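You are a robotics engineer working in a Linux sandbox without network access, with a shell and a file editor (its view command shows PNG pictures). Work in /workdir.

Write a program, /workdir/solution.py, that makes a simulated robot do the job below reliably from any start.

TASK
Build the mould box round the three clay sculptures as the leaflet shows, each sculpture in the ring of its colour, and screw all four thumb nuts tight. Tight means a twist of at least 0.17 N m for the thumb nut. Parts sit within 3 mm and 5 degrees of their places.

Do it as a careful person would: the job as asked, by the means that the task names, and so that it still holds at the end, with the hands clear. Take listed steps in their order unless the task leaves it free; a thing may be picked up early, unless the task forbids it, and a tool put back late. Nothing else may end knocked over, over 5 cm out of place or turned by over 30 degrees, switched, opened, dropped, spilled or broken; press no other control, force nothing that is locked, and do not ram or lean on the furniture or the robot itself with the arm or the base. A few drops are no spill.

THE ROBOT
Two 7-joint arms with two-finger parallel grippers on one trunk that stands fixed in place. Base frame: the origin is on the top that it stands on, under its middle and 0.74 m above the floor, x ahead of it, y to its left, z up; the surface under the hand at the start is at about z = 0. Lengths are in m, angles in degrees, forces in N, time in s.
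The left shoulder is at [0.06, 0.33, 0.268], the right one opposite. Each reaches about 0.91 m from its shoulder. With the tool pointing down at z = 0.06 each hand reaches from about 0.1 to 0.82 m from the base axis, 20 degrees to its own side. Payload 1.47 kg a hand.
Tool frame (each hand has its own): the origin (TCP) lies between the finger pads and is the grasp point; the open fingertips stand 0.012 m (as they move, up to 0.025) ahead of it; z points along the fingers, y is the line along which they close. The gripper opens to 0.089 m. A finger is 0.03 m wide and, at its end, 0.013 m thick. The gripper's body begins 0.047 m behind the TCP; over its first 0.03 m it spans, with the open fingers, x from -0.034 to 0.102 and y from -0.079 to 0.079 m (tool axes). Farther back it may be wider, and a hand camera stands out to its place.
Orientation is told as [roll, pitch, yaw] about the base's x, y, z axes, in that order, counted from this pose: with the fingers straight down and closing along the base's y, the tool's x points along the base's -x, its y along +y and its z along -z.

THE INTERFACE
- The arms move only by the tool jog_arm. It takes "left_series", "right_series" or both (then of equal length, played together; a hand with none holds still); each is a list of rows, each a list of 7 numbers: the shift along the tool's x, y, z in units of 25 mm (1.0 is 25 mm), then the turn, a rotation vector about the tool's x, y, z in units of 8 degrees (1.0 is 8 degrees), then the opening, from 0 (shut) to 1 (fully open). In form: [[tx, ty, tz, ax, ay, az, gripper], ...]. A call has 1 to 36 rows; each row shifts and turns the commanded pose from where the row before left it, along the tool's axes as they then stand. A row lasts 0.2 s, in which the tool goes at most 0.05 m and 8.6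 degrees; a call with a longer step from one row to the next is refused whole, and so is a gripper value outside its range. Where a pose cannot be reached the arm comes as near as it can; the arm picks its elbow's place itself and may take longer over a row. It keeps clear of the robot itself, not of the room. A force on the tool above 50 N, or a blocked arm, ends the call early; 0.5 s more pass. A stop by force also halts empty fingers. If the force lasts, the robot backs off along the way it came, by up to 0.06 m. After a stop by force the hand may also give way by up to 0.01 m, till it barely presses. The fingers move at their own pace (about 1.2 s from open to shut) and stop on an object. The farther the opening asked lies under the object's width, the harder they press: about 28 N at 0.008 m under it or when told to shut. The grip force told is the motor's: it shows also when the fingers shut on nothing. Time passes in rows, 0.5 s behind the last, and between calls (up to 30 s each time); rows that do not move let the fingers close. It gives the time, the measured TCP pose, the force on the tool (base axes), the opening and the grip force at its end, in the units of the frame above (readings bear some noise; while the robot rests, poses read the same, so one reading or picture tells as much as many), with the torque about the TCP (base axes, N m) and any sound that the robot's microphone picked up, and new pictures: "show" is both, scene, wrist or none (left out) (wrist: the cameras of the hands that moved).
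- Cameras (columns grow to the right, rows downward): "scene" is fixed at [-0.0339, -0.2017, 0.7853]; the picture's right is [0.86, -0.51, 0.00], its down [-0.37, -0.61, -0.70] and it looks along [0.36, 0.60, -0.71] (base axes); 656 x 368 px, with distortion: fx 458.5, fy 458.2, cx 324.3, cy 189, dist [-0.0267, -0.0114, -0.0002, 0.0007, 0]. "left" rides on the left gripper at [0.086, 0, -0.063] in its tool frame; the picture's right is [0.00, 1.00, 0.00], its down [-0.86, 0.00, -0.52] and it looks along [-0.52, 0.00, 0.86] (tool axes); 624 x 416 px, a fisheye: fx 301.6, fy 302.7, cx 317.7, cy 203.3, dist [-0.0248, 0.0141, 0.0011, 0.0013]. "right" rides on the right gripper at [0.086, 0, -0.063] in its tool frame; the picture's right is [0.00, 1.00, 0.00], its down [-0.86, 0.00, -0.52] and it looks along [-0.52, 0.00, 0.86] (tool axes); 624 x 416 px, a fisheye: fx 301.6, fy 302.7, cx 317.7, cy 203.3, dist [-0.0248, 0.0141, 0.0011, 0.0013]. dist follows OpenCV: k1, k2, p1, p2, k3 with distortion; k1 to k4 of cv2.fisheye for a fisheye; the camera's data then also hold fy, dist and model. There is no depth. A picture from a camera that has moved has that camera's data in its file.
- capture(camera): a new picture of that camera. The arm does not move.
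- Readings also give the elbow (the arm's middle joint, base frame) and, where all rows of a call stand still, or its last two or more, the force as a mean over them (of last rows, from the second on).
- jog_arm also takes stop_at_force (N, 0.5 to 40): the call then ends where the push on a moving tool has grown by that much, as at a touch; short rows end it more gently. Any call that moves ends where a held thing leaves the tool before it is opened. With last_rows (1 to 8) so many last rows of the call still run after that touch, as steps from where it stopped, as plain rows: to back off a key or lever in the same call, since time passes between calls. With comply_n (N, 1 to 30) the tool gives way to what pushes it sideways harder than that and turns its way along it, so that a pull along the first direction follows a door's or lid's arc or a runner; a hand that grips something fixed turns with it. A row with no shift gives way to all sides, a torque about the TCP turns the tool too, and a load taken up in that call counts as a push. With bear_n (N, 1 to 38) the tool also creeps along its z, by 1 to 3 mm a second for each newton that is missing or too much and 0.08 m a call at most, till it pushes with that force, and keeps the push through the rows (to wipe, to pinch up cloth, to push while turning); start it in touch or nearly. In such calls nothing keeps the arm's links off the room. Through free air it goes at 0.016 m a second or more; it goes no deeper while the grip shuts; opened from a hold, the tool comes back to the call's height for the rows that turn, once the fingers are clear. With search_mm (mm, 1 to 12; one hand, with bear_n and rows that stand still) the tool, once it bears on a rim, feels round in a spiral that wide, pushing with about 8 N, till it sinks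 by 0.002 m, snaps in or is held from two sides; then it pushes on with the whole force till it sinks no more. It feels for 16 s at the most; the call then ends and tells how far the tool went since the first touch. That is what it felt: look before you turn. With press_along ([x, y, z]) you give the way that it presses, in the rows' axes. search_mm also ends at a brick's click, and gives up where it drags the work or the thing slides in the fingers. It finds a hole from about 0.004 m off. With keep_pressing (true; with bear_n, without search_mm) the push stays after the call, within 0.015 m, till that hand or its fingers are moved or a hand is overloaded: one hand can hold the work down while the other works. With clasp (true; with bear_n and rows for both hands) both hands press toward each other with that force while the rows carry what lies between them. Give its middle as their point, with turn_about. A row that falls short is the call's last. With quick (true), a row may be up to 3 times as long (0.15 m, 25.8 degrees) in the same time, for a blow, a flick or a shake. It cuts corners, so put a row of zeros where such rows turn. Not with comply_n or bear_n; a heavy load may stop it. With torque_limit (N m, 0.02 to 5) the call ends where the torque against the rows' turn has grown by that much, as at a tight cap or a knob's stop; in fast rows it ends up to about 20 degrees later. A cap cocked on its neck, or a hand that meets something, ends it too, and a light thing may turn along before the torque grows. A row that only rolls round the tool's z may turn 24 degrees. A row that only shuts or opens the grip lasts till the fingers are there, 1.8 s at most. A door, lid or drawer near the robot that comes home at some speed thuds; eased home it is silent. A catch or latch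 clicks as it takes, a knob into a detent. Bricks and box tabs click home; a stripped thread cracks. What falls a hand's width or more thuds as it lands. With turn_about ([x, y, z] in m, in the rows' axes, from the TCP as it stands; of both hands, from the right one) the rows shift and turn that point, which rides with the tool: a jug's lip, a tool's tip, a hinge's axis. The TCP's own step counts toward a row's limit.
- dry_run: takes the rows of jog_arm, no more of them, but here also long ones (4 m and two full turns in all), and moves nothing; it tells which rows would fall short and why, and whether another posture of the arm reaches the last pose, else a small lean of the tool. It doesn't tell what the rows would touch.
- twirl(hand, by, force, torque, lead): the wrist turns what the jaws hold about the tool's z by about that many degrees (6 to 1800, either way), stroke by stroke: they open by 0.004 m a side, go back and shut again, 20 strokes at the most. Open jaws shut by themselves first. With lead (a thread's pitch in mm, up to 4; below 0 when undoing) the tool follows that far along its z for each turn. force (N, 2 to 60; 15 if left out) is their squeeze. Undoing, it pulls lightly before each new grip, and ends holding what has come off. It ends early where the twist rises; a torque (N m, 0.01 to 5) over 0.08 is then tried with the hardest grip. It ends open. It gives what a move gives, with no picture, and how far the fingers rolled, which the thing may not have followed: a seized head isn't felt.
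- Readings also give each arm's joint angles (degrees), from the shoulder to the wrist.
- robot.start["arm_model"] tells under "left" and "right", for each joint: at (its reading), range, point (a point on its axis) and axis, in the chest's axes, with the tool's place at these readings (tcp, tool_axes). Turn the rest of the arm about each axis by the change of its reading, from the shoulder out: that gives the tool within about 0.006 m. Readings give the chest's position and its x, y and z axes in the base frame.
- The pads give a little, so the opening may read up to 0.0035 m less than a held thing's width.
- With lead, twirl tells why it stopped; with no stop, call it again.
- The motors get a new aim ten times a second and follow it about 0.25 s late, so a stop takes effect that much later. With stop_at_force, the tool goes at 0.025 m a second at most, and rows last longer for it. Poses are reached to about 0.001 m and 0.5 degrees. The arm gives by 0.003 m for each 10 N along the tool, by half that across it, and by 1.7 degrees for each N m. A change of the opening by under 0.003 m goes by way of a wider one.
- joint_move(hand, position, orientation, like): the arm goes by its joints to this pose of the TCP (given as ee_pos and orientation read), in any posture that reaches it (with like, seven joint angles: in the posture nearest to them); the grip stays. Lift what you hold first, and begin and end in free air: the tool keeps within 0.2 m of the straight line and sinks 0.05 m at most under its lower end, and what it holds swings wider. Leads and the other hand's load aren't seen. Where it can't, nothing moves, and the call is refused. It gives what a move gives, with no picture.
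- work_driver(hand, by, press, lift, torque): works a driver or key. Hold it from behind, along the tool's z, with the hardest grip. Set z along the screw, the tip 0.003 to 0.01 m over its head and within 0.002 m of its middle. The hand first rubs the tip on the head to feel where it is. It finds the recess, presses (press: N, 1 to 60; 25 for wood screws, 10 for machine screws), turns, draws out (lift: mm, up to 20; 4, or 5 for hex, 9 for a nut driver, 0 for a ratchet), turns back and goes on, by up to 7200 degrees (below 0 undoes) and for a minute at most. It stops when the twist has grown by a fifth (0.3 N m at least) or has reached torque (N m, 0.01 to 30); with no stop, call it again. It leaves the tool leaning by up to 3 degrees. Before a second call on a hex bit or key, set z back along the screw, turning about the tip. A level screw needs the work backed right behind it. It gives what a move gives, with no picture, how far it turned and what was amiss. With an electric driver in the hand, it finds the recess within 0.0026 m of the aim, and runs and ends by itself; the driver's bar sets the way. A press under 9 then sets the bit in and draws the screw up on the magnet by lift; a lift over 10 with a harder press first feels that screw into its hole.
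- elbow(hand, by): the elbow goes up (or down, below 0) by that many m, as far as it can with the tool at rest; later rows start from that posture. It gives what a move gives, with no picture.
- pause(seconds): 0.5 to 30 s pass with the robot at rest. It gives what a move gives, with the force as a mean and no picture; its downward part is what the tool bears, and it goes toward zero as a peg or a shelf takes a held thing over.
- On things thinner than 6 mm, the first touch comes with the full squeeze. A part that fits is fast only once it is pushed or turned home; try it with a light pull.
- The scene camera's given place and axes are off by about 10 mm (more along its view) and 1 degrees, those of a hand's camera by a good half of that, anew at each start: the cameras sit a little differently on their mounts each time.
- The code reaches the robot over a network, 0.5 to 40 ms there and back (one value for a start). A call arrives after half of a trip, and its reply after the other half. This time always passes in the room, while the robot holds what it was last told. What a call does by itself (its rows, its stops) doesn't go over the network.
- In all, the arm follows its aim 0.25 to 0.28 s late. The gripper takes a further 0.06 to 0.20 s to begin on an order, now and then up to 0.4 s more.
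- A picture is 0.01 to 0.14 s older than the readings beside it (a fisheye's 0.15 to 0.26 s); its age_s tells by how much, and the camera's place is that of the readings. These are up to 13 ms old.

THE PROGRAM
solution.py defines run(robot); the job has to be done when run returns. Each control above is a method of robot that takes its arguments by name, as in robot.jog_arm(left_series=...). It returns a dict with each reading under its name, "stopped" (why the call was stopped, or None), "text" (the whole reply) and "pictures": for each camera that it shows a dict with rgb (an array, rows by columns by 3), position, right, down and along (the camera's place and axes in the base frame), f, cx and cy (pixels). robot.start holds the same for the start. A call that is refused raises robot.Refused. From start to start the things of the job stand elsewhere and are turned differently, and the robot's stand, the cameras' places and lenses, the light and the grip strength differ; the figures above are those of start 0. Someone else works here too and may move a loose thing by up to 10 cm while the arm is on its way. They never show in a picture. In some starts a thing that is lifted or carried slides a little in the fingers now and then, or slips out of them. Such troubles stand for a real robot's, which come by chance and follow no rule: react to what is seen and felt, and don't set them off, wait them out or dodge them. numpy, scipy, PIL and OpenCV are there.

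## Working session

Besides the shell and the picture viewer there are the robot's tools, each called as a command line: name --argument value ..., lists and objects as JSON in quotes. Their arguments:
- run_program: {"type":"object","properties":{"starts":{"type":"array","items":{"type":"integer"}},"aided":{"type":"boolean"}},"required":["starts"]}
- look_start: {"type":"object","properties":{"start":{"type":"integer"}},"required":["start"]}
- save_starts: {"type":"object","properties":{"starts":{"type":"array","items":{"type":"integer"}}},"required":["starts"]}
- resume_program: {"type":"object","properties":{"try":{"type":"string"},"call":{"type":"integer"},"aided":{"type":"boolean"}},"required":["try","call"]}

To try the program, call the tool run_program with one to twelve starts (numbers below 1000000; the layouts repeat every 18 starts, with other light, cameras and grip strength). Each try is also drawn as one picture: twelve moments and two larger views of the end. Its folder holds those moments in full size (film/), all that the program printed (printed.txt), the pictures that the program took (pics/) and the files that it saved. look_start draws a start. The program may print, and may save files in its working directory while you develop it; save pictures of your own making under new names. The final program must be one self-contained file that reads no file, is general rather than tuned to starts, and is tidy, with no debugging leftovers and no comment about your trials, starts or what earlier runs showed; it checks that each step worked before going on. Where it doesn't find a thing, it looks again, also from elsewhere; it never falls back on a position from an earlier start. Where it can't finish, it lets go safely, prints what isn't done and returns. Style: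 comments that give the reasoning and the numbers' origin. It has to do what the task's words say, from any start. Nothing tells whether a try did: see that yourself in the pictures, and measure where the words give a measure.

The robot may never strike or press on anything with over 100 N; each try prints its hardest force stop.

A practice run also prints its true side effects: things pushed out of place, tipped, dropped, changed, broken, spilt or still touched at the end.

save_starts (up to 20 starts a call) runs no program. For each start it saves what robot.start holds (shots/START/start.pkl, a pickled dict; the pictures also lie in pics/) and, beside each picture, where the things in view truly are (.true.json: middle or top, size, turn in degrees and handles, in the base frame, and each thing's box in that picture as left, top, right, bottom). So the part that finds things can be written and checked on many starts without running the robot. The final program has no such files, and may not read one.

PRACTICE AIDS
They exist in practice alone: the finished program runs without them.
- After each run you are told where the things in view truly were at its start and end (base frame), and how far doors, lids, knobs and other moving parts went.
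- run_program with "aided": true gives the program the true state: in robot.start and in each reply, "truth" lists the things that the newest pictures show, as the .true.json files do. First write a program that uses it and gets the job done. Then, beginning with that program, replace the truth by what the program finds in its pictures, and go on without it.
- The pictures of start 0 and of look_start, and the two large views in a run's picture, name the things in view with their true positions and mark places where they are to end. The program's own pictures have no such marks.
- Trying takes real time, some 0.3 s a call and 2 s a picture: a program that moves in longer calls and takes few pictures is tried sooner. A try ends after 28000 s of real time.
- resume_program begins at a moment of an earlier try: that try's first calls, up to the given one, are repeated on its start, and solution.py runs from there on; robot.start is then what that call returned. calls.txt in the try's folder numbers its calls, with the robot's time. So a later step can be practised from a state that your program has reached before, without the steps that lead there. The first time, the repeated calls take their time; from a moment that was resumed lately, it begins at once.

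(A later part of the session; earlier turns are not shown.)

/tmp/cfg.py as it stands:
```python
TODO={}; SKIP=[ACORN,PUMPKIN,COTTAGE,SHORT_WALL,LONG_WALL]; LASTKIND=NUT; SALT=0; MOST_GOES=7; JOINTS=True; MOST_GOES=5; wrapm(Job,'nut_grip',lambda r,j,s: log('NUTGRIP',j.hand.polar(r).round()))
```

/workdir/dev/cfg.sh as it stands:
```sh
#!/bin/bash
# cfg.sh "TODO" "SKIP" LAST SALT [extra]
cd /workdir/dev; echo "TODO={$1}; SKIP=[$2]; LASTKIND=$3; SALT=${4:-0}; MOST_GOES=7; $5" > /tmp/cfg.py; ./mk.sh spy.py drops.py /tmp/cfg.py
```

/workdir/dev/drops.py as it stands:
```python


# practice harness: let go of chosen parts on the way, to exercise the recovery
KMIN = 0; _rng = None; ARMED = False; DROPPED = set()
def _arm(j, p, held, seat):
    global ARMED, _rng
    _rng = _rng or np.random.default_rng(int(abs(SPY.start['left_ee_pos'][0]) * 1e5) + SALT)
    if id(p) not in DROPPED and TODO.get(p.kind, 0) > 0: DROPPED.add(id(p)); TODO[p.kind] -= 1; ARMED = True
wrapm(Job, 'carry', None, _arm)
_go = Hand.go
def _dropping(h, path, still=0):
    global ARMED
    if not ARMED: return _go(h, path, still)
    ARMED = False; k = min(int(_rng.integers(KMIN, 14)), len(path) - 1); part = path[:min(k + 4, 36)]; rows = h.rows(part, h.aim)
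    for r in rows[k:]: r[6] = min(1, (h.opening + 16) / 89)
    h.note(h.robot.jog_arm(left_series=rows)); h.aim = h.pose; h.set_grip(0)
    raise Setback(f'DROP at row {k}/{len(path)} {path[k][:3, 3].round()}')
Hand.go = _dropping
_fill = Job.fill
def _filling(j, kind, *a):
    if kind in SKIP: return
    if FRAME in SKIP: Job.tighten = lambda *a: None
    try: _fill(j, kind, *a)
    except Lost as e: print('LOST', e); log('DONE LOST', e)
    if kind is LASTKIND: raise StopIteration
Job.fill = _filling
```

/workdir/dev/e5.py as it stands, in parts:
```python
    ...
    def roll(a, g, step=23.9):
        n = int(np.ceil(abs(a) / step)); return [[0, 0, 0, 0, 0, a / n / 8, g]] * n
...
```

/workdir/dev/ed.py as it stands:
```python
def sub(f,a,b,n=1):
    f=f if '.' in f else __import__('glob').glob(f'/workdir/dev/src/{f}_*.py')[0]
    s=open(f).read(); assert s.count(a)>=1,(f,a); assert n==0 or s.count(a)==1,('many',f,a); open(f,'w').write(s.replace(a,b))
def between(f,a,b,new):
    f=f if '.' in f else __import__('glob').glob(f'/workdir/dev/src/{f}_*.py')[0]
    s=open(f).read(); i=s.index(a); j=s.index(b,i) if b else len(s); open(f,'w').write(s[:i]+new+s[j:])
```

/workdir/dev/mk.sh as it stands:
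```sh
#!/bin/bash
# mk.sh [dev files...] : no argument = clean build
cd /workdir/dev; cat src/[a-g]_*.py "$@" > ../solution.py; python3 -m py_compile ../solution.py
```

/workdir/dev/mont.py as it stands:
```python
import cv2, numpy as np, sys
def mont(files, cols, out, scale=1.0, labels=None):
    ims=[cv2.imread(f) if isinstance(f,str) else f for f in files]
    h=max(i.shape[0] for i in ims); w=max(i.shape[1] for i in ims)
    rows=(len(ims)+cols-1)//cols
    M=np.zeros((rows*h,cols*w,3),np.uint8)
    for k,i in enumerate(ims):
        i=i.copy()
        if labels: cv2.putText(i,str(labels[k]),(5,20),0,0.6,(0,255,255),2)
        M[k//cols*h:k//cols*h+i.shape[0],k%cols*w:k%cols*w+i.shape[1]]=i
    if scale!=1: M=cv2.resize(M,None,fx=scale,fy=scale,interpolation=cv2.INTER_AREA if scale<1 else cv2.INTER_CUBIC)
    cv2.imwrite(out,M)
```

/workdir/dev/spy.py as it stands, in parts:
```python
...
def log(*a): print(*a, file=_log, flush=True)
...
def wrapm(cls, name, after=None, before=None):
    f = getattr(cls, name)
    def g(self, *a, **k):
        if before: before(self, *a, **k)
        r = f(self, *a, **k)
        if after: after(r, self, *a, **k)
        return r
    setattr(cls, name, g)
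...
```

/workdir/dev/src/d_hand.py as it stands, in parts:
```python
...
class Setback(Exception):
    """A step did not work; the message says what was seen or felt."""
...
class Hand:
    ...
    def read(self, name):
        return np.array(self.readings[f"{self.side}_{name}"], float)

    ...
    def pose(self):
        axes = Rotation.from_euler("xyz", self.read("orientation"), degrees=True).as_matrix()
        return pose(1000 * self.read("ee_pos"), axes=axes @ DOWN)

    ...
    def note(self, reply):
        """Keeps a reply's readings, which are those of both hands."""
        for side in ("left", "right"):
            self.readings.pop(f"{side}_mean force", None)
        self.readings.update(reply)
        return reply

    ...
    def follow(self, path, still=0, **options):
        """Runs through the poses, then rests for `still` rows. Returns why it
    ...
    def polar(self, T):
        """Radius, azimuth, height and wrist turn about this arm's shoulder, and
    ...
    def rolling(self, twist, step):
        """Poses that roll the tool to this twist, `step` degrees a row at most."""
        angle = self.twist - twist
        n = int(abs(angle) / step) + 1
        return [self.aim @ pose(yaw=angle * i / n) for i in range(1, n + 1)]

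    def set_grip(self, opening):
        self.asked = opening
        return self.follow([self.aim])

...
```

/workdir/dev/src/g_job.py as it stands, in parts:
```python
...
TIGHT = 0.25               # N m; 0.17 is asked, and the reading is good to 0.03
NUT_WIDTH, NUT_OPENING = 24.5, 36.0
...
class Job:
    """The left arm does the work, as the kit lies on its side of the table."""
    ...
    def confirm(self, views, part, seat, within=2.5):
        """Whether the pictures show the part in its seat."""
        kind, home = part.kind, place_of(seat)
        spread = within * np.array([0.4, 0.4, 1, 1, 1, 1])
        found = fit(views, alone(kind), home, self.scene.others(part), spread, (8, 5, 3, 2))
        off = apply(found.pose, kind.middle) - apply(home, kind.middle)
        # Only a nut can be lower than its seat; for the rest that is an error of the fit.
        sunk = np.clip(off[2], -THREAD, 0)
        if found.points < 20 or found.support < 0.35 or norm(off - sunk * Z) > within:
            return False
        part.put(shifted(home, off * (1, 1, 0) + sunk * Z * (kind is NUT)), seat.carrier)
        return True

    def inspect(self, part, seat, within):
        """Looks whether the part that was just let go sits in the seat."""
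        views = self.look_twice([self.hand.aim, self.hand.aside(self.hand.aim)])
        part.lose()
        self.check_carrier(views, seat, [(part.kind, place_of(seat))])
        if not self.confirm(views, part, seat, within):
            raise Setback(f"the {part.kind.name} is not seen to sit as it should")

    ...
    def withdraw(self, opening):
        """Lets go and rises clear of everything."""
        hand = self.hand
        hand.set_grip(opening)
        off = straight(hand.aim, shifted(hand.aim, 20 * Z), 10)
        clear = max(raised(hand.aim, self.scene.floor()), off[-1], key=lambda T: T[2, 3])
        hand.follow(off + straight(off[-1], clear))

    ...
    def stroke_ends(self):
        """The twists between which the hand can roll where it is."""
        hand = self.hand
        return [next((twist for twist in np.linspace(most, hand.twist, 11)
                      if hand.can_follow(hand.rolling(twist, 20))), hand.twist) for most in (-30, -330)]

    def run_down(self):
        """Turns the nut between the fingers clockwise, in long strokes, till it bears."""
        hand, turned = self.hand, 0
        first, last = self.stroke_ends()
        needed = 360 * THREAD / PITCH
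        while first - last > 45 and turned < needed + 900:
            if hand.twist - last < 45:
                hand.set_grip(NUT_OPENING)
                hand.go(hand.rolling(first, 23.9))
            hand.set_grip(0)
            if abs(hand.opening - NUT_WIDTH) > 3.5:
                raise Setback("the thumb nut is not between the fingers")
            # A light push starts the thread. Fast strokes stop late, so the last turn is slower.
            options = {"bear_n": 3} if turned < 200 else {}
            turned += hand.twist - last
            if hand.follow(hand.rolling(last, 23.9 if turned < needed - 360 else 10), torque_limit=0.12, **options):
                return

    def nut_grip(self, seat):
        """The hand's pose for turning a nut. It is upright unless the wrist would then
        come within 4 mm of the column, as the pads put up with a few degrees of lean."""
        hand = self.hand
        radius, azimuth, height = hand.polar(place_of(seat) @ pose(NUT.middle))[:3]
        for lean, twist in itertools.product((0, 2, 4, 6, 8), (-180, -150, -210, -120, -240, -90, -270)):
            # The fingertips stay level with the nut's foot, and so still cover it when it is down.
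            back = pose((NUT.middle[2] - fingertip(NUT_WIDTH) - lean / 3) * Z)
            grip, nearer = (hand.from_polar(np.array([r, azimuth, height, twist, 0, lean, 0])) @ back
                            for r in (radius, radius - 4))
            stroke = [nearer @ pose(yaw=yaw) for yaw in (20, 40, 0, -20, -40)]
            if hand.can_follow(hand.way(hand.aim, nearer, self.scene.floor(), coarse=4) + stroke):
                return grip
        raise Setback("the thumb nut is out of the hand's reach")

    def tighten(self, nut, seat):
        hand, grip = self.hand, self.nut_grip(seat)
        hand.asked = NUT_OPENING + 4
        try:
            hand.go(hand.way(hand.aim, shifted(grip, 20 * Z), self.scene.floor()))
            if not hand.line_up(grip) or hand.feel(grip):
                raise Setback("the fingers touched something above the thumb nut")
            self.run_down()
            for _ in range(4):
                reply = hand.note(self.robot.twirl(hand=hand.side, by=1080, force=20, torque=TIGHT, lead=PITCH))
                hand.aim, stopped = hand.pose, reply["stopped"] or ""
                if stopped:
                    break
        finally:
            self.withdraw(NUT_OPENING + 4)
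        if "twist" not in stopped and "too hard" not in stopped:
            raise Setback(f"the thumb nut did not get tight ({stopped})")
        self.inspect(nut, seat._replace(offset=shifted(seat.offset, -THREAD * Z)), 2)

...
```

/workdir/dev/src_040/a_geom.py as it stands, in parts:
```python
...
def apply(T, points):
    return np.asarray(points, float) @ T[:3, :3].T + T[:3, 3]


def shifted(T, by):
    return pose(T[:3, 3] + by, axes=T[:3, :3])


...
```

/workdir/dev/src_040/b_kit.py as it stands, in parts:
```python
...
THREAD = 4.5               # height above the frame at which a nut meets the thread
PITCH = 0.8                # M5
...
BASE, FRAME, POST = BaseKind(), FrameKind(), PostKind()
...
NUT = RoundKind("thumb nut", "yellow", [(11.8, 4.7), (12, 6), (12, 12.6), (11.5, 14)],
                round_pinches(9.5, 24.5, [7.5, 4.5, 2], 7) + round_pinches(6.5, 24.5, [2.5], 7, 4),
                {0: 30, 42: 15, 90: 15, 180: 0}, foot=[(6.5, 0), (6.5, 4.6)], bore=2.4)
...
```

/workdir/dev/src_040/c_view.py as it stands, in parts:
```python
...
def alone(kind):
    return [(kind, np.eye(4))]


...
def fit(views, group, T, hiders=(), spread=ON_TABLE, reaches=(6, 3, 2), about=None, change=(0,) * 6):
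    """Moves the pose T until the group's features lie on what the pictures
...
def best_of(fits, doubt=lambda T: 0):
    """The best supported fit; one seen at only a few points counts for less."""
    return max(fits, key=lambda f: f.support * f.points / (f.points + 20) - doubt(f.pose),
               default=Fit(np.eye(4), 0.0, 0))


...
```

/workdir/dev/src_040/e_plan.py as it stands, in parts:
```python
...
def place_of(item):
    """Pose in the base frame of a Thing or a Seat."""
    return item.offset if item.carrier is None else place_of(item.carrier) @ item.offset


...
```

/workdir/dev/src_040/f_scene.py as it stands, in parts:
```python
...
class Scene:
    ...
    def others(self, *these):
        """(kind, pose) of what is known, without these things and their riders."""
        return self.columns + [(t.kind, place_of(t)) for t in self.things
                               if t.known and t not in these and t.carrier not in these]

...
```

```bash
cd /workdir; awk '/NUTGRIP \[ 129/{f=1} f' runs/046_start113/log.txt | grep -v "capture" | sed -n '1,16p;60,125p' | cut -c1-235
```

```text
NUTGRIP [ 129.   20.  133. -180.   -0.    4.    0.]
  #466 752s jog_a L6 p[181.1 374.2 153.1] o[   0.    -3.8 -159.9] F[ 0.3 -0.2  0.6] T-0.03 w39.8 J [-8, -81, -11, 177, -10, 88, 11]  
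  #467 753s elbow hand=left by=-0.06 p[181.4 374.  153.2] o[   0.1   -3.9 -159.9] F[ 0.2 -0.4  0.4] T0.02 w39.8 J [19, -92, -34, 175, -31, 99, 37]  
  #468 754s jog_a L4 stop_a=7.0 p[181.3 374.3 141.8] o[   0.    -3.9 -159.9] F[-0.5 -0.6  0.1] T0.03 w39.8 J [18, -92, -35, 177, -33, 98, 36]  
     miss [-0.1 -0.5  0.1] [ 0.  -0.1 -0.2]
  #469 756s jog_a L3 stop_a=7.0 p[181.8 375.4 139.4] o[   0.    -3.9 -159.9] F[-0.1  0.7  0.4] T-0.02 w39.8 J [17, -92, -36, 177, -34, 98, 36]  
     miss [0.4 0.6 0.7] [ 0.  -0.1 -0.2]
  #470 757s jog_a L3 stop_a=7.0 p[180.8 374.8 134.9] o[   0.    -3.9 -159.9] F[-0.2  1.  -0.4] T0.04 w39.8 J [16, -93, -36, 178, -34, 98, 35]  
     miss [-0.6 -0.  -0.8] [ 0.  -0.1 -0.2]
  #471 758s jog_a L3 stop_a=7.0 p[181.5 375.1 133. ] o[   0.    -3.9 -159.9] F[ 0.3  1.  -0.2] T0.02 w39.8 J [16, -92, -37, 178, -35, 97, 35]  
     miss [0.1 0.3 0.3] [ 0.  -0.1 -0.2]
  #472 759s jog_a L2 stop_a=7.0 p[181.5 375.1 133. ] o[   0.    -3.9 -159.9] F[ 0.   0.1 -0.2] T0.03 w39.8 J [16, -92, -37, 178, -35, 97, 35]  
     miss [0.1 0.3 0.3] [ 0.  -0.1 -0.2]
  #473 dry left hand would fall short: row 5, 6, 7, 8 (row 5: the arm would meet the robot's body; short by 0.0 m and 16.0 degrees; no clear posture reaches the last pose from here; it does with the tool turned by [-15.0, 3.0, 1.0] deg
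  #474 dry left hand would fall short: row 5, 6, 7 (row 5: the arm would meet the robot's body; short by 0.0 m and 19.0 degrees; another posture of the arm reaches the last pose)
  #475 dry left hand would fall short: row 5, 6, 7 (row 5: the arm would meet the robot's body; short by 0.0 m and 8.0 degrees; another posture of the arm reaches the last pose)
  #520 822s jog_a L7 p[181.4 375.3 129.2] o[ -3.8  -1.  -85. ] F[-0.4  0.5 -0.3] T0.0 w36.0 J [18, -94, -40, 178, -37, 99, 112]  
  #521 823s jog_a L1 p[181.3 375.3 129.3] o[ -3.8  -1.  -85.1] F[-0.4  0.2  0.2] T0.03 w24.6 J [18, -94, -40, 178, -37, 99, 112]  
  #522 825s jog_a L7 torque=0.12 p[181.2 374.3 129.1] o[  3.4  -1.2 124.8] F[-1.4 -1.4 -0.8] T-0.03 w24.4 J [29, -104, -46, 177, -44, 108, -28]  
  #523 827s jog_a L1 p[181.4 374.4 130.1] o[  3.9  -1.3 124.7] F[-0.4  0.  -0.9] T0.0 w36.0 J [30, -103, -46, 176, -44, 108, -27]  
  #524 828s jog_a L7 p[181.5 374.5 129.6] o[ -3.7  -0.9 -84.8] F[ 0.9 -0.5 -0.3] T0.0 w36.0 J [18, -94, -39, 178, -37, 98, 112]  
  #525 830s jog_a L1 p[181.  374.5 129.6] o[ -3.7  -0.9 -85. ] F[-1.5 -0.   0.4] T0.02 w25.2 J [18, -94, -39, 178, -37, 98, 112]  
  #526 833s jog_a L7 torque=0.12 p[180.9 374.6 128.9] o[  3.2  -1.1 124.6] F[-0.2  0.1 -2.5] T0.02 w24.4 J [30, -105, -46, 177, -44, 110, -27]  
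  #527 834s jog_a L1 p[181.1 374.8 130.1] o[  3.7  -1.2 124.6] F[ 0.3  0.  -0.7] T-0.02 w35.9 J [30, -104, -46, 176, -44, 109, -27]  
  #528 836s jog_a L7 p[181.2 374.6 129.5] o[ -3.9  -0.9 -85.1] F[0.6 0.2 0.3] T-0.02 w35.9 J [17, -93, -39, 178, -36, 98, 111]  
  #529 838s jog_a L1 p[181.  374.6 129.5] o[ -3.8  -0.9 -85.3] F[-0.5 -0.1  0.1] T-0.03 w24.8 J [17, -94, -39, 178, -36, 98, 111]  
  #530 843s jog_a L16 torque=0.12 p[181.3 374.2 129. ] o[  3.4  -1.1 124.8] F[-2.9 -1.8 -1.2] T0.0 w24.6 J [30, -104, -46, 177, -44, 109, -27]  
  #531 845s jog_a L1 p[181.  375.1 129.7] o[  3.9  -1.2 124.8] F[-0.3 -0.2 -0.9] T-0.02 w36.0 J [30, -104, -47, 176, -44, 109, -27]  
  #532 847s jog_a L7 p[181.1 375.  129.2] o[ -3.7  -0.8 -85.2] F[-0.7  0.   0.3] T0.0 w36.0 J [18, -94, -39, 178, -37, 99, 112]  
  #533 848s jog_a L1 p[180.8 375.  129.3] o[ -3.7  -0.8 -85.1] F[-1.8  0.   0.4] T-0.03 w24.8 J [18, -94, -39, 178, -37, 99, 112]  
  #534 852s jog_a L16 torque=0.12 p[180.9 374.7 128.7] o[  3.1  -1.3 124.7] F[-1.1 -0.5 -0.3] T-0.02 w24.6 J [29, -104, -46, 177, -44, 109, -28]  
  #535 853s jog_a L1 p[181.1 374.7 129.3] o[  3.6  -1.3 124.7] F[-0.2  0.2 -0.8] T-0.01 w35.9 J [30, -103, -46, 177, -44, 108, -27]  
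  #536 855s jog_a L7 p[181.1 374.5 129.6] o[ -3.8  -0.8 -85.3] F[-0.5  0.  -0.7] T0.02 w35.9 J [16, -93, -38, 178, -36, 97, 110]  
  #537 856s jog_a L1 p[180.7 374.5 129.7] o[ -3.8  -0.9 -85.3] F[-1.7  0.1  0.8] T-0.04 w24.8 J [16, -93, -38, 178, -36, 98, 110]  
  #538 859s jog_a L16 torque=0.12 p[181.2 375.1 128.7] o[  1.9  -3.4 165. ] F[-0.8  1.2 -0.6] T0.03 w24.3 J [30, -104, -47, 177, -45, 109, 13] STOP row 14 : the torque grew by the amount asked 
  #539 900s twirl hand=left by=1080 force=20 torque=0.25 lead=0.8 p[180.4 375.7 128.7] o[ 3.3  1.5 79.8] F[1.3 1.2 0.4] T0.03 w25.1 J [25, -100, -44, 178, -42, 105, -77] STOP the arm has no room for the strokes {'fingers rolled': 143.0
  #540 902s jog_a L1 p[180.5 375.7 128.7] o[ 3.3  1.5 79.8] F[-0.1 -0.1  0. ] T0.02 w40.0 J [24, -99, -43, 178, -41, 104, -78]  
  #541 903s jog_a L3 p[180.5 375.6 161.9] o[ 3.2  1.4 79.8] F[ 1.  -0.2 -0.1] T0.03 w40.0 J [29, -97, -36, 172, -35, 106, -76]  
SETBACK the thumb nut did not get tight (the arm has no room for the strokes)
  #543 908s jog_a L23 p[287.3 654.4 276.7] o[  -0.1    0.1 -124.9] F[0.2 0.4 0. ] T0.01 w88.9 J [14, -33, -56, 124, -28, 78, 24]  
  #546 911s jog_a L12 p[455.2 364.3 276.7] o[  -0.2   -0.3 -174.9] F[ 0.3 -0.5  0. ] T-0.02 w88.9 J [44, -22, -43, 124, -15, 73, 14]  
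  #549 914s jog_a L12 p[340.5  50.9 276.9] o[  0.1  -0.4 135.4] F[-0.3 -0.4  0.2] T0.02 w88.9 J [67, -16, -20, 125, -6, 71, 5]  
refit True 0.83/1342 base [250.1 436.5  57. ] yaw -105.3 tilt 0.0 | err [0.1 0.5 0. ] yaw -105.0 tilt 0
refit True 0.74/318 tray [348.  194.5  15. ] yaw -86.1 tilt 0.0
refit True 0.83/508 rack [185.4 690.4  10. ] yaw -72.8 tilt 0.0
refit True 0.69/68 trestle [432.1 709.8   7. ] yaw -57.5 tilt 0.0
refit True 1.00/51 acorn [ 74.9 193.9  19.1] yaw 7.0 tilt 0.0 | err [-0.1 -0.1  0.1] yaw -102.0 tilt 0
refit True 1.00/57 pumpkin [151.5 192.   16.7] yaw -6.2 tilt 0.0 | err [-0.5 -0.  -0.3] yaw -91.0 tilt 0
refit True 0.76/117 cottage [136.8 258.9  27.5] yaw -1.5 tilt 0.0 | err [-0.2 -0.1 -0.5] yaw -84.0 tilt 0
confirm False 0.44/126 off [-0.6  0.   4. ] thumb nut [179.3 375.1 113.5] yaw -105.3 tilt 0.0
HUNT True ['0.31/156', '0.48/106', '0.46/160', '0.50/159'] thumb nut [179.  374.8 109. ] yaw 0.0 tilt 0.0
  #551 dry left hand would fall short: row 3 (row 3: the arm would meet the robot's body; short by 0.021 m and 2.0 degrees; no clear posture reaches the last pose from here; it does with the tool turned by [-26.0, 15.0, 0.0] degrees ab
  #552 dry left hand would fall short: row 3 (row 3: the arm would meet the robot's body; short by 0.021 m and 3.0 degrees; no clear posture reaches the last pose from here; it does with the tool turned by [-12.0, 9.0, 0.0] degrees abo
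  #553 dry left hand would fall short: row 4 (row 4: the arm would meet the robot's body; short by 0.021 m and 6.0 degrees; no clear posture reaches the last pose from here)
  #554 dry left hand would fall short: row 7 (row 7: the arm would meet the robot's body; short by 0.012 m and 5.0 degrees; no clear posture reaches the last pose from here; it does with the tool turned by [-15.0, 4.0, 0.0] degrees abo
refit True 0.90/1211 base [250.1 436.5  57. ] yaw -105.3 tilt 0.0 | err [0.1 0.5 0. ] yaw -105.0 tilt 0
refit True 0.73/318 tray [348.  194.5  15. ] yaw -86.1 tilt 0.0
refit True 0.83/508 rack [185.4 690.4  10. ] yaw -72.8 tilt 0.0
refit True 0.73/64 trestle [433.5 710.5   7. ] yaw -57.6 tilt 0.0
refit True 1.00/51 acorn [ 74.8 193.8  19.1] yaw 7.0 tilt 0.0 | err [-0.2 -0.2  0.1] yaw -102.0 tilt 0
refit True 1.00/57 pumpkin [151.5 192.   16.7] yaw -6.2 tilt 0.0 | err [-0.5 -0.  -0.3] yaw -91.0 tilt 0
refit True 0.72/121 cottage [136.9 259.   27.5] yaw -1.5 tilt 0.0 | err [-0.1 -0.  -0.5] yaw -84.0 tilt 0
refit True 0.74/126 thumb nut [179.1 374.9 109. ] yaw 0.0 tilt 0.0
confirm False 0.44/126 off [-0.6  0.   4. ] thumb nut [179.3 375.  113.5] yaw -105.3 tilt 0.0
HUNT True ['0.31/156', '0.48/106', '0.46/160', '0.50/159'] thumb nut [179.  374.8 109. ] yaw 0.0 tilt 0.0
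PLAN thumb nut cost 9.1 goal 24.5 38 [ 133.   20.  134. -185.    1.   15.    0.] [ 133.   20.  138. -186.    2.   15.    0.]
  #556 926s jog_a L16 p[184.2 376.4 152.9] o[   0.   -15.3 -165. ] F[-0.   0.1 -0.2] T0.0 w38.4 J [17, -68, -33, 169, -25, 91, 25]  
refit True 0.65/80 thumb nut [178.7 375.  109. ] yaw -0.0 tilt 0.0
  #558 927s jog_a L4 stop_a=7.0 p[183.8 376.7 141.8] o[   0.   -15.3 -165. ] F[ 0.1  0.9 -0.1] T0.0 w38.4 J [16, -68, -34, 170, -26, 90, 25]  
     miss [-0.6  0.2 -0.8] [-0.1  0.3  0. ]
  #559 928s jog_a L4 stop_a=7.0 p[183.8 376.9 134. ] o[   0.   -15.3 -165. ] F[-0.1 -0.3  0.6] T-0.04 w38.4 J [16, -67, -36, 171, -27, 88, 24]  
     miss [-0.6  0.4  0.4] [-0.1  0.3  0. ]
  #560 930s jog_a L1 p[184.2 376.3 133.9] o[   0.   -15.3 -165. ] F[ 0.1 -0.8 -0. ] T-0.01 w23.9 J [16, -67, -35, 171, -27, 88, 25]  
  #561 931s jog_a L2 stop_a=14.0 p[183.5 375.7 151.2] o[   0.   -15.2 -165. ] F[  1.7   1.6 -10.1] T0.01 w23.9 J [16, -68, -33, 169, -25, 91, 25]  
     miss [-0.9 -0.8 -2.4] [-0.1  0.2  0. ]
  #563 932s jog_a L13 p[194.4 382.9 185.5] o[   0.1  -15.  -165. ] F[ 0.7 -0.2  0.3] T-0.01 w0.0 J [18, -66, -31, 163, -22, 94, 24] STOP row 4 : the held thing left the tool 
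SETBACK stopped in row 4 (left hand): the held thing left the tool; the commanded pose is now the measured one
  #564 934s jog_a L1 p[194.2 382.8 185.2] o[   0.1  -15.  -165. ] F[ 0.1 -0.   0. ] T-0.02 w38.5 J [18, -66, -31, 163, -22, 94, 24]  
  #565 935s jog_a L3 p[194.1 382.1 205.7] o[   0.1  -15.  -165. ] F[-0.2 -0.1  0.5] T-0.02 w38.5 J [19, -66, -29, 160, -20, 97, 24]  
  #567 938s jog_a L12 p[286.4 653.9 276.3] o[  -0.1    0.2 -125.1] F[ 0.   0.5 -0.1] T0.01 w88.8 J [18, -37, -58, 124, -31, 80, 27]  
  #570 941s jog_a L12 p[453.8 364.4 275.2] o[   0.1   -0.1 -175.1] F[ 0.2 -0.5 -0.1] T-0.04 w88.8 J [50, -25, -47, 125, -19, 74, 16]  
  #573 944s jog_a L12 p[339.   49.8 276.2] o[ -0.1   0.1 135. ] F[-0.2 -0.2 -0.1] T-0.02 w88.8 J [76, -18, -28, 125, -9, 71, 8]  
```

```bash
cd /workdir; awk '/NUTGRIP \[ 148/{f=1} f' runs/046_start110/log.txt | grep -v "capture\|refit" | sed -n '1,18p' | cut -c1-255; grep -n "twirl" runs/046_start110/calls.txt | tail -3 | cut -c1-400;  awk '/NUTGRIP \[ 250.    5/{f=1} f' runs/046_start110/log.txt | grep -v "capture\|refit" | sed -n '1,30p' | grep -n STOP | cut -c1-255
```

```text
NUTGRIP [ 148.   14.  131. -180.    0.    0.    0.]
  #409 708s jog_a L5 p[203.5 364.7 152.5] o[   0.2    0.1 -166.5] F[-0.4 -0.8 -0.6] T0.0 w39.8 J [-9, -80, -5, 178, -5, 82, 4]  
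  #410 709s elbow hand=left by=-0.06 p[203.7 364.7 152.2] o[   0.2    0.1 -166.4] F[ 0.   0.2 -0.7] T-0.01 w40.0 J [23, -90, -33, 176, -33, 94, 34]  
  #411 711s jog_a L4 stop_a=7.0 p[204.1 364.6 141.2] o[   0.1    0.1 -166.4] F[ 0.4 -0.3 -0.2] T-0.04 w39.4 J [22, -91, -35, 177, -35, 93, 34]  
     miss [ 0.2 -0.6  0.8] [-0.1 -0.1 -0.1]
  #412 712s jog_a L3 stop_a=7.0 p[204.2 365.1 136.7] o[   0.     0.1 -166.4] F[ 0.8  1.  -0.3] T0.0 w39.4 J [21, -91, -36, 178, -36, 92, 34]  
     miss [ 0.3 -0.1 -0.7] [ 0.  -0.1 -0.1]
  #413 713s jog_a L2 stop_a=7.0 p[203.3 365.8 131.5] o[   0.1    0.  -166.4] F[ 0.2  0.4 -0.2] T-0.02 w39.4 J [22, -92, -38, 179, -38, 93, 34]  
     miss [-0.6  0.6  0.1] [-0.1 -0.  -0.1]
  #414 dry left hand would fall short: row 8 (row 8: the arm would meet the robot's body; short by 0.0 m and 8.0 degrees; another posture of the arm reaches the last pose)
stroke ends [-45.0, -330.0]
  #417 714s jog_a L1 p[203.4 365.4 131.6] o[   0.1    0.1 -166.4] F[ 0.2 -1.2  0.4] T0.0 w24.2 J [22, -92, -38, 179, -38, 93, 35]  
  #418 716s jog_a L7 torque=0.12 bear_n=3 p[204.6 365.9 131.3] o[-0.2 -0.2 45.6] F[3.7 0.4 2.3] T0.02 w24.1 J [48, -115, -51, 175, -53, 118, -91]  {'left hand out of reach, approached as far as the arm can': "row 7 (row 7: the arm would meet the robot's b
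  #419 776s twirl hand=left by=1080 force=20 torque=0.25 lead=0.8 p[204.1 365.5 129.9] o[ 0.  -0.9 65.3] F[-0.   0.2 -0.5] T0.01 w36.2 J [29, -97, -42, 178, -44, 98, -88]  {'fingers rolled': 400.0, 'strokes': 7}
  #420 778s twirl hand=left by=1080 force=20 torque=0.25 lead=0.8 p[204.  365.6 129.9] o[ 0.  -0.9 65.2] F[-0.7  0.4  0.1] T-0.02 w25.0 J [29, -97, -42, 178, -44, 98, -88] STOP the wrist has no room to roll {'fingers rolled': 0.0, 'strokes': 0}
  #421 780s jog_a L1 p[204.  365.6 129.9] o[ 0.  -0.9 65.3] F[-0.2 -0.2 -0. ] T0.02 w39.5 J [29, -97, -42, 178, -44, 98, -88]  
  #422 781s jog_a L3 p[204.6 364.6 161.4] o[ 0.  -0.9 65.2] F[0.6 0.2 0.5] T0.01 w39.5 J [33, -95, -36, 173, -37, 100, -86]  
SETBACK the thumb nut did not get tight (the wrist has no room to roll)
419:419 776.1 s twirl
420:420 778.5 s twirl
480:480 885.4 s twirl
```

```bash
cd /workdir/dev; cat > e7.py <<'E'
from ed import *
between('g','''    def run_down(self):''','''    def nut_grip(self, seat):''','''    def wind_back(self, twist):
        self.hand.set_grip(NUT_OPENING)
        self.hand.follow(self.hand.rolling(twist, 23.9))

    def run_down(self, first, last):
        """Turns the nut between the fingers clockwise, in strokes between these twists, till it bears."""
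        hand, turned, needed = self.hand, 0, 360 * THREAD / PITCH
        while first - last > 45 and turned < needed + 900:
            if hand.twist - last < 45:
                self.wind_back(first)
            hand.set_grip(0)
            if abs(hand.opening - NUT_WIDTH) > 3.5:
                raise Setback("the thumb nut is not between the fingers")
            # A light push starts the thread. Fast strokes stop late, so the last turn is slower.
            options = {"bear_n": 3} if turned < 200 else {}
            turned += hand.twist - last
            stroke = hand.rolling(last, 23.9 if turned < needed - 360 else 10)
            stopped = hand.follow(stroke, torque_limit=0.12, **options)
            if stopped == "out of reach":
                last = hand.twist + 20
            elif stopped:
                return

    def nip_up(self, middle):
        """Turns the nut on till it is tight, beginning at the twist with most room to roll."""
        hand = self.hand
        for _ in range(8):
            self.wind_back(middle)
            reply = hand.note(self.robot.twirl(hand=hand.side, by=720, force=20, torque=TIGHT, lead=PITCH))
            hand.aim, stopped = hand.pose, reply["stopped"] or ""
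            if "twist" in stopped or "too hard" in stopped:
                return
            if stopped and "no room" not in stopped:
                break
        raise Setback(f"the thumb nut did not get tight ({stopped})")

''')
between('g','''            self.run_down()
''','''        self.inspect(nut, seat._replace(''','''            first, last = self.stroke_ends()
            self.run_down(first, last)
            self.nip_up((first + last) / 2)
        finally:
            self.withdraw(NUT_OPENING + 4)
''')
sub('g','''        found = fit(views, alone(kind), home, self.scene.others(part), spread, (8, 5, 3, 2))
        off = apply(found.pose, kind.middle) - apply(home, kind.middle)
        # Only a nut can be lower than its seat; for the rest that is an error of the fit.
''','''        # Only a nut can be lower than its seat; for the rest that is an error of the fit.
        found = best_of(fit(views, alone(kind), shifted(home, -depth * Z), self.scene.others(part), spread, (8, 5, 3, 2))
                        for depth in ((0, THREAD) if kind is NUT else (0,)))
        off = apply(found.pose, kind.middle) - apply(home, kind.middle)
''')
sub('g','''        kind, home = part.kind, place_of(seat)
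        spread =''','''        kind, home, others = part.kind, place_of(seat), self.scene.others(part)
        spread =''')
sub('g','shifted(home, -depth * Z), self.scene.others(part), spread','shifted(home, -depth * Z), others, spread')
E
python3 e7.py; grep -n "def best_of" -A8 src/c_view.py; grep -h "twirl" ../runs/0[23]*/log.txt | grep -o "STOP [^{]*" | sort | uniq -c; grep -h "^confirm.*thumb" ../runs/046*/log.txt | cut -c1-100
```

```text
260:def best_of(fits, doubt=lambda T: 0):
261-    """The best supported fit; one seen at only a few points counts for less."""
262-    return max(fits, key=lambda f: f.support * f.points / (f.points + 20) - doubt(f.pose),
263-               default=Fit(np.eye(4), 0.0, 0))
264-
265-
266-def calibrate(views, T):
267-    """Finds how the camera really sits on the hand, together with the base's
268-    pose, from pictures taken with the hand turned different ways."""
     44 STOP the twist at the wrist rose to the torque asked for 
confirm True 0.82/146 off [ 0.4 -0.1  0.4] thumb nut [309.2 352.3 113.5] yaw -36.8 tilt 0.0
confirm True 0.93/141 off [ 0.1 -0.1 -0.1] thumb nut [307.7 352.3 109. ] yaw -37.1 tilt 0.0
confirm True 0.94/146 off [0.9 0.  0.3] thumb nut [326.6 507.1 113.5] yaw -37.0 tilt 0.0
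confirm True 0.77/141 off [ 0.7  0.3 -0.6] thumb nut [325.5 507.6 109. ] yaw -36.8 tilt 0.0
confirm True 0.78/146 off [0.5 0.2 0.1] thumb nut [222.6 519.9 113.5] yaw 38.1 tilt 0.0
confirm True 0.64/141 off [ 0.4  0.2 -0.5] thumb nut [220.5 520.7 109. ] yaw 38.6 tilt 0.0
confirm True 0.53/151 off [ 0.1 -0.  -0.1] thumb nut [203.9 365.2 113.5] yaw -51.4 tilt 0.0 | err [-
confirm True 0.79/113 off [ 0.1  0.3 -1.1] thumb nut [204.  365.6 113.5] yaw -96.4 tilt 0.0 | err [ 
confirm True 0.79/435 off [ 0.2  0.2 -0.7] thumb nut [203.7 365.5 113.5] yaw -96.5 tilt 0.0 | err [-
confirm True 0.64/143 off [ 0.6  0.2 -0.1] thumb nut [202.9 365.  109. ] yaw -96.4 tilt 0.0 | err [-
confirm True 0.81/138 off [ 0.1 -0.3  0.1] thumb nut [282.1 348.  113.5] yaw -74.6 tilt 0.0 | err [-
confirm True 0.82/134 off [-0.3 -0.3 -0. ] thumb nut [281.  347.5 109. ] yaw -75.3 tilt 0.0 | err [ 
confirm True 0.93/137 off [0.  0.1 0.5] thumb nut [321.7 498.2 113.5] yaw -30.1 tilt 0.0
confirm True 0.82/134 off [-0.4  0.1  0.2] thumb nut [322.2 498.1 109. ] yaw -30.2 tilt 0.0
confirm True 0.89/139 off [-0.3  0.4  0.6] thumb nut [221.5 525.4 113.5] yaw -30.1 tilt 0.0
confirm True 0.66/133 off [-0.1  0.2  0.6] thumb nut [221.  525.3 109. ] yaw -29.9 tilt 0.0
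confirm True 0.71/152 off [-0.1  0.1  0.5] thumb nut [180.3 374.4 113.5] yaw -134.8 tilt 0.0
confirm False 0.44/126 off [-0.6  0.   4. ] thumb nut [179.3 375.1 113.5] yaw -105.3 tilt 0.0
confirm False 0.44/126 off [-0.6  0.   4. ] thumb nut [179.3 375.  113.5] yaw -105.3 tilt 0.0
confirm False 0.47/114 off [-0.5 -0.   4.4] thumb nut [168.7 363.1 113.5] yaw -105.1 tilt 0.0
confirm False 0.47/114 off [-0.5  0.   4.3] thumb nut [168.6 363.  113.5] yaw -105.1 tilt 0.0
confirm False 0.43/114 off [-0.4  0.1  4.6] thumb nut [159.4 358.  113.5] yaw -105.6 tilt 0.0
confirm False 0.44/114 off [-0.4 -0.   4.4] thumb nut [159.3 357.9 113.5] yaw -105.6 tilt 0.0
confirm True 0.68/114 off [-0.   0.  -4.5] thumb nut [159.2 358.  113.5] yaw -105.6 tilt 0.0
confirm True 0.68/114 off [-0.   0.1 -4.4] thumb nut [159.2 358.  113.5] yaw -105.6 tilt 0.0
```

```bash
cd /workdir/dev; cat meas.py | head -30; grep -h "twirl" ../runs/0[123]*/log.txt | grep -o "torque=[0-9.]*" | sort | uniq -c; grep -l "crack" ../runs/*/log.txt ../runs/*/calls.txt 2>/dev/null | head
```

```text
from mont import *
from geo import *
from ba1 import setcal,Rz
def grid(c,o,u,v,w,h,res,step,gain=1.0,lab=None):
    im=c.plane(o,u,v,w,h,res)[...,::-1]; im=np.clip(255*(im/255.*gain)**0.8,0,255).astype(np.uint8).copy()
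    H,W=im.shape[:2]; ov=im.copy()
    for k in range(-30,31):
        x=int(round((W-1)/2+k*step/res)); y=int(round((H-1)/2+k*step/res))
        cv2.line(ov,(x,0),(x,H),(255,255,0) if k else (0,0,255),1); cv2.line(ov,(0,y),(W,y),(255,255,0) if k else (0,0,255),1)
    im=cv2.addWeighted(im,0.72,ov,0.28,0)
    if lab: cv2.putText(im,lab,(4,16),0,0.5,(0,255,255),1)
    return im
     12 torque=0.2
     69 torque=0.25
```

```bash
cd /workdir/dev; cat > x8.py <<'E'

_f = Job.fill
def _f2(j, kind, carrier, places, lead):
    if kind is NUT: places = [min(places, key=lambda T: j.hand.polar(place_of(carrier) @ T)[0])]
    if kind is POST: 
        places = places[:]
    return _f(j, kind, carrier, places, lead)
Job.fill = _f2
wrapm(Job, 'nut_grip', lambda r, j, s: log('NUTGRIP', j.hand.polar(r).round()))
def _measure(r, j, middle):
    h = j.hand; j.wind_back(middle); h.set_grip(0); out = []
    for i in range(9):
        h.follow([h.aim @ pose(yaw=0.8 * (i > 0))], still=1)
        tz = [h.read('wrist_torque')[2]]
        for _ in range(3): h.note(j.robot.r.pause(seconds=0.5)); tz.append(h.read('wrist_torque')[2])
        out.append((round(h.polar(h.pose)[3], 1), round(float(np.mean(tz)), 2)))
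    log('HOLD', out)
wrapm(Job, 'nip_up', _measure)
def _end(*a): raise StopIteration
wrapm(Job, 'tighten', _end)
E
./cfg.sh "" "ACORN,PUMPKIN,COTTAGE,SHORT_WALL,LONG_WALL" NUT 0 "JOINTS=True; MOST_GOES=3"; ./mk.sh spy.py drops.py /tmp/cfg.py x8.py
```

```text
(no output)
```

run_program --starts '[113,110]' --aided true

```text
start 113: the program ran to its end; ended at 529 s after 367 calls; force stops 0; side effects: none; picture: runs/047_start113/film.png
truly, at the start (base frame, m): mould box base middle [0.252, 0.437, 0.057], turned -105.0 degrees; clay cottage middle [0.137, 0.259, 0.028], turned -84.0 degrees; clay pumpkin middle [0.152, 0.192, 0.017], turned -91.0 degrees; clay acorn middle [0.075, 0.194, 0.019], turned -102.0 degrees; corner post middle [0.407, 0.277, 0.048], turned -86.0 degrees; corner post middle [0.411, 0.225, 0.048], turned -86.0 degrees; corner post middle [0.414, 0.173, 0.048], turned -86.0 degrees; corner post middle [0.418, 0.122, 0.048], turned -86.0 degrees; short wall middle [0.125, 0.672, 0.045], turned -73.0 degrees; short wall middle [0.165, 0.684, 0.045], turned -73.0 degrees; long wall middle [0.205, 0.696, 0.045], turned -73.0 degrees; long wall middle [0.246, 0.709, 0.045], turned -73.0 degrees; clamp frame middle [0.434, 0.708, 0.018], turned -57.0 degrees; pouring funnel middle [0.281, 0.225, 0.039], turned -86.0 degrees; depth pin middle [0.286, 0.145, 0.031], turned -86.0 degrees; thumb nut middle [0.344, 0.279, 0.015], turned -86.0 degrees
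truly, at the end (base frame, m): mould box base middle [0.251, 0.436, 0.057], turned -105.0 degrees; clay cottage middle [0.137, 0.259, 0.028], turned -84.0 degrees; clay pumpkin middle [0.152, 0.192, 0.017], turned -91.0 degrees; clay acorn middle [0.075, 0.194, 0.019], turned -102.0 degrees; corner post middle [0.222, 0.525, 0.054], turned -105.0 degrees; corner post middle [0.322, 0.497, 0.054], turned 165.0 degrees; corner post middle [0.181, 0.374, 0.054], turned -15.0 degrees; corner post middle [0.282, 0.347, 0.054], turned 75.0 degrees; short wall middle [0.125, 0.672, 0.045], turned -73.0 degrees; short wall middle [0.165, 0.684, 0.045], turned -73.0 degrees; long wall middle [0.205, 0.696, 0.045], turned -73.0 degrees; long wall middle [0.246, 0.709, 0.045], turned -73.0 degrees; clamp frame middle [0.252, 0.435, 0.098], turned -105.0 degrees; pouring funnel middle [0.28, 0.225, 0.039], turned -86.0 degrees; depth pin middle [0.286, 0.145, 0.031], turned -86.0 degrees; thumb nut middle [0.344, 0.279, 0.015], turned -86.0 degrees
thumb nut: the thumb nut did not get tight (the arm was blocked (arm near the robot's body); the commanded pose is now the measured one)
test over

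start 110: the program ran to its end; ended at 428 s after 282 calls; force stops 0; side effects: none; picture: runs/047_start110/film.png
truly, at the start (base frame, m): mould box base middle [0.267, 0.436, 0.057], turned -97.0 degrees; clay cottage middle [0.166, 0.279, 0.028], turned -82.0 degrees; clay pumpkin middle [0.117, 0.193, 0.017], turned -116.0 degrees; clay acorn middle [0.146, 0.133, 0.019], turned -104.0 degrees; corner post middle [0.403, 0.281, 0.048], turned -84.0 degrees; corner post middle [0.409, 0.23, 0.048], turned -84.0 degrees; corner post middle [0.415, 0.178, 0.048], turned -84.0 degrees; corner post middle [0.421, 0.126, 0.048], turned -84.0 degrees; short wall middle [0.187, 0.649, 0.045], turned -88.0 degrees; short wall middle [0.228, 0.65, 0.045], turned -88.0 degrees; long wall middle [0.27, 0.652, 0.045], turned -88.0 degrees; long wall middle [0.312, 0.653, 0.045], turned -88.0 degrees; clamp frame middle [0.467, 0.68, 0.018], turned -104.0 degrees; pouring funnel middle [0.279, 0.224, 0.039], turned -84.0 degrees; depth pin middle [0.288, 0.145, 0.031], turned -84.0 degrees; thumb nut middle [0.34, 0.28, 0.015], turned -84.0 degrees
truly, at the end (base frame, m): mould box base middle [0.266, 0.435, 0.057], turned -97.0 degrees; clay cottage middle [0.166, 0.279, 0.028], turned -82.0 degrees; clay pumpkin middle [0.117, 0.193, 0.017], turned -116.0 degrees; clay acorn middle [0.146, 0.133, 0.019], turned -104.0 degrees; corner post middle [0.224, 0.519, 0.054], turned -97.0 degrees; corner post middle [0.328, 0.507, 0.054], turned 173.0 degrees; corner post middle [0.205, 0.364, 0.054], turned -7.0 degrees; corner post middle [0.308, 0.351, 0.054], turned 83.0 degrees; short wall middle [0.187, 0.649, 0.045], turned -88.0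 degrees; short wall middle [0.228, 0.65, 0.045], turned -88.0 degrees; long wall middle [0.27, 0.652, 0.045], turned -88.0 degrees; long wall middle [0.312, 0.653, 0.045], turned -88.0 degrees; clamp frame middle [0.266, 0.435, 0.098], turned -97.0 degrees; pouring funnel middle [0.279, 0.224, 0.039], turned -84.0 degrees; depth pin middle [0.288, 0.145, 0.031], turned -84.0 degrees; thumb nut middle [0.34, 0.28, 0.015], turned -84.0 degrees
test over
```

```bash
cd /workdir; for s in 113 110; do echo == $s; grep "NUTGRIP\|SETBACK\|HOLD\|stroke ends\|twirl\|torque grew\|confirm.*thumb\|torque=.*reach" runs/047_start$s/log.txt | cut -c1-300; done
```

```text
== 113
confirm True 0.43/154 off [-0.2  0.2  0.1] thumb nut [182.3 373.8 113.5] yaw -14.5 tilt 0.0
NUTGRIP [ 131.   20.  133. -180.   -0.    4.    0.]
stroke ends [-105.0, -255.0]
  #263 388s jog_a L16 torque=0.12 p[182.5 374.3 128.4] o[  1.2  -3.8 176.3] F[-1.9  0.3  0.9] T-0.03 w24.0 J [31, -104, -47, 176, -45, 109, 26] STOP row 12 : the torque grew by the amount asked 
  #266 440s twirl hand=left by=720 force=20 torque=0.25 lead=0.8 p[181.4 375.3 128.4] o[ 3.4  0.7 89.8] F[ 0.3 -0.2 -0.4] T0.0 w38.0 J [-4, -84, -18, 181, -17, 86, -94] STOP the arm was blocked (arm near the robot's body) {'fingers rolled': 266.0, 'strokes': 6}
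SETBACK the thumb nut did not get tight (the arm was blocked (arm near the robot's body); the commanded pose is now the measured one)
confirm True 0.75/126 off [-0.2  0.8 -4.8] thumb nut [181.2 373.5 113.5] yaw -104.9 tilt 0.0
confirm True 0.75/126 off [-0.2  0.7 -4.8] thumb nut [181.1 373.6 113.5] yaw -105.0 tilt 0.0
NUTGRIP [ 130.   20.  133. -180.    0.    4.    0.]
stroke ends [-105.0, -255.0]
  #317 469s jog_a L4 torque=0.12 bear_n=3 p[182.3 374.4 131.8] o[   0.6   -3.9 -172.1] F[ 1.2 -1.4 -0.5] T-0.18 w24.0 J [16, -92, -37, 178, -35, 97, 23] STOP row 3 : the torque grew by the amount asked 
  #320 484s twirl hand=left by=720 force=20 torque=0.25 lead=0.8 p[181.9 374.4 131.4] o[  1.4  -3.4 169.3] F[-0.1  0.2 -0.1] T-0.01 w38.1 J [19, -94, -39, 178, -37, 99, 8] STOP the twist at the wrist rose to the torque asked for {'fingers rolled': 21.0, 'strokes': 2}
HOLD [(-180.0, 0.09), (-180.9, 0.15), (-181.7, 0.12), (-182.4, 0.11), (-183.4, 0.07), (-184.3, 0.15), (-184.7, 0.05), (-185.6, 0.15), (-186.4, 0.15)]
confirm True 0.65/139 off [-0.8  0.8 -0.8] thumb nut [181.1 372.8 109. ] yaw -105.1 tilt 0.0
== 110
confirm True 0.52/149 off [-0.8 -0.3 -0.9] thumb nut [205.7 364.3 113.5] yaw -36.7 tilt 0.0
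NUTGRIP [ 150.   13.  131. -180.    0.    0.    0.]
stroke ends [-45.0, -330.0]
  #232 362s jog_a L29 torque=0.12 p[206.1 363.6 127.9] o[ -0.2   0.  -57.7] F[ 0.9 -0.5 -0.3] T-0.09 w24.1 J [28, -95, -43, 178, -43, 96, 149] STOP row 4 : the torque grew by the amount asked 
  #235 381s twirl hand=left by=720 force=20 torque=0.25 lead=0.8 p[206.4 364.3 127.1] o[ -0.1   0.  174.8] F[-0.  -0.   0.1] T0.04 w36.7 J [32, -99, -46, 178, -47, 101, 25] STOP the twist at the wrist rose to the torque asked for {'fingers rolled': 52.0, 'strokes': 2}
HOLD [(-187.6, -0.03), (-188.7, -0.09), (-189.3, -0.05), (-190.1, -0.04), (-190.9, 0.04), (-191.8, 0.04), (-192.5, 0.01), (-193.3, -0.02), (-193.8, 0.02)]
confirm True 0.56/142 off [-0.4  0.1 -0.5] thumb nut [204.5 364.2 109. ] yaw -37.1 tilt 0.0
```

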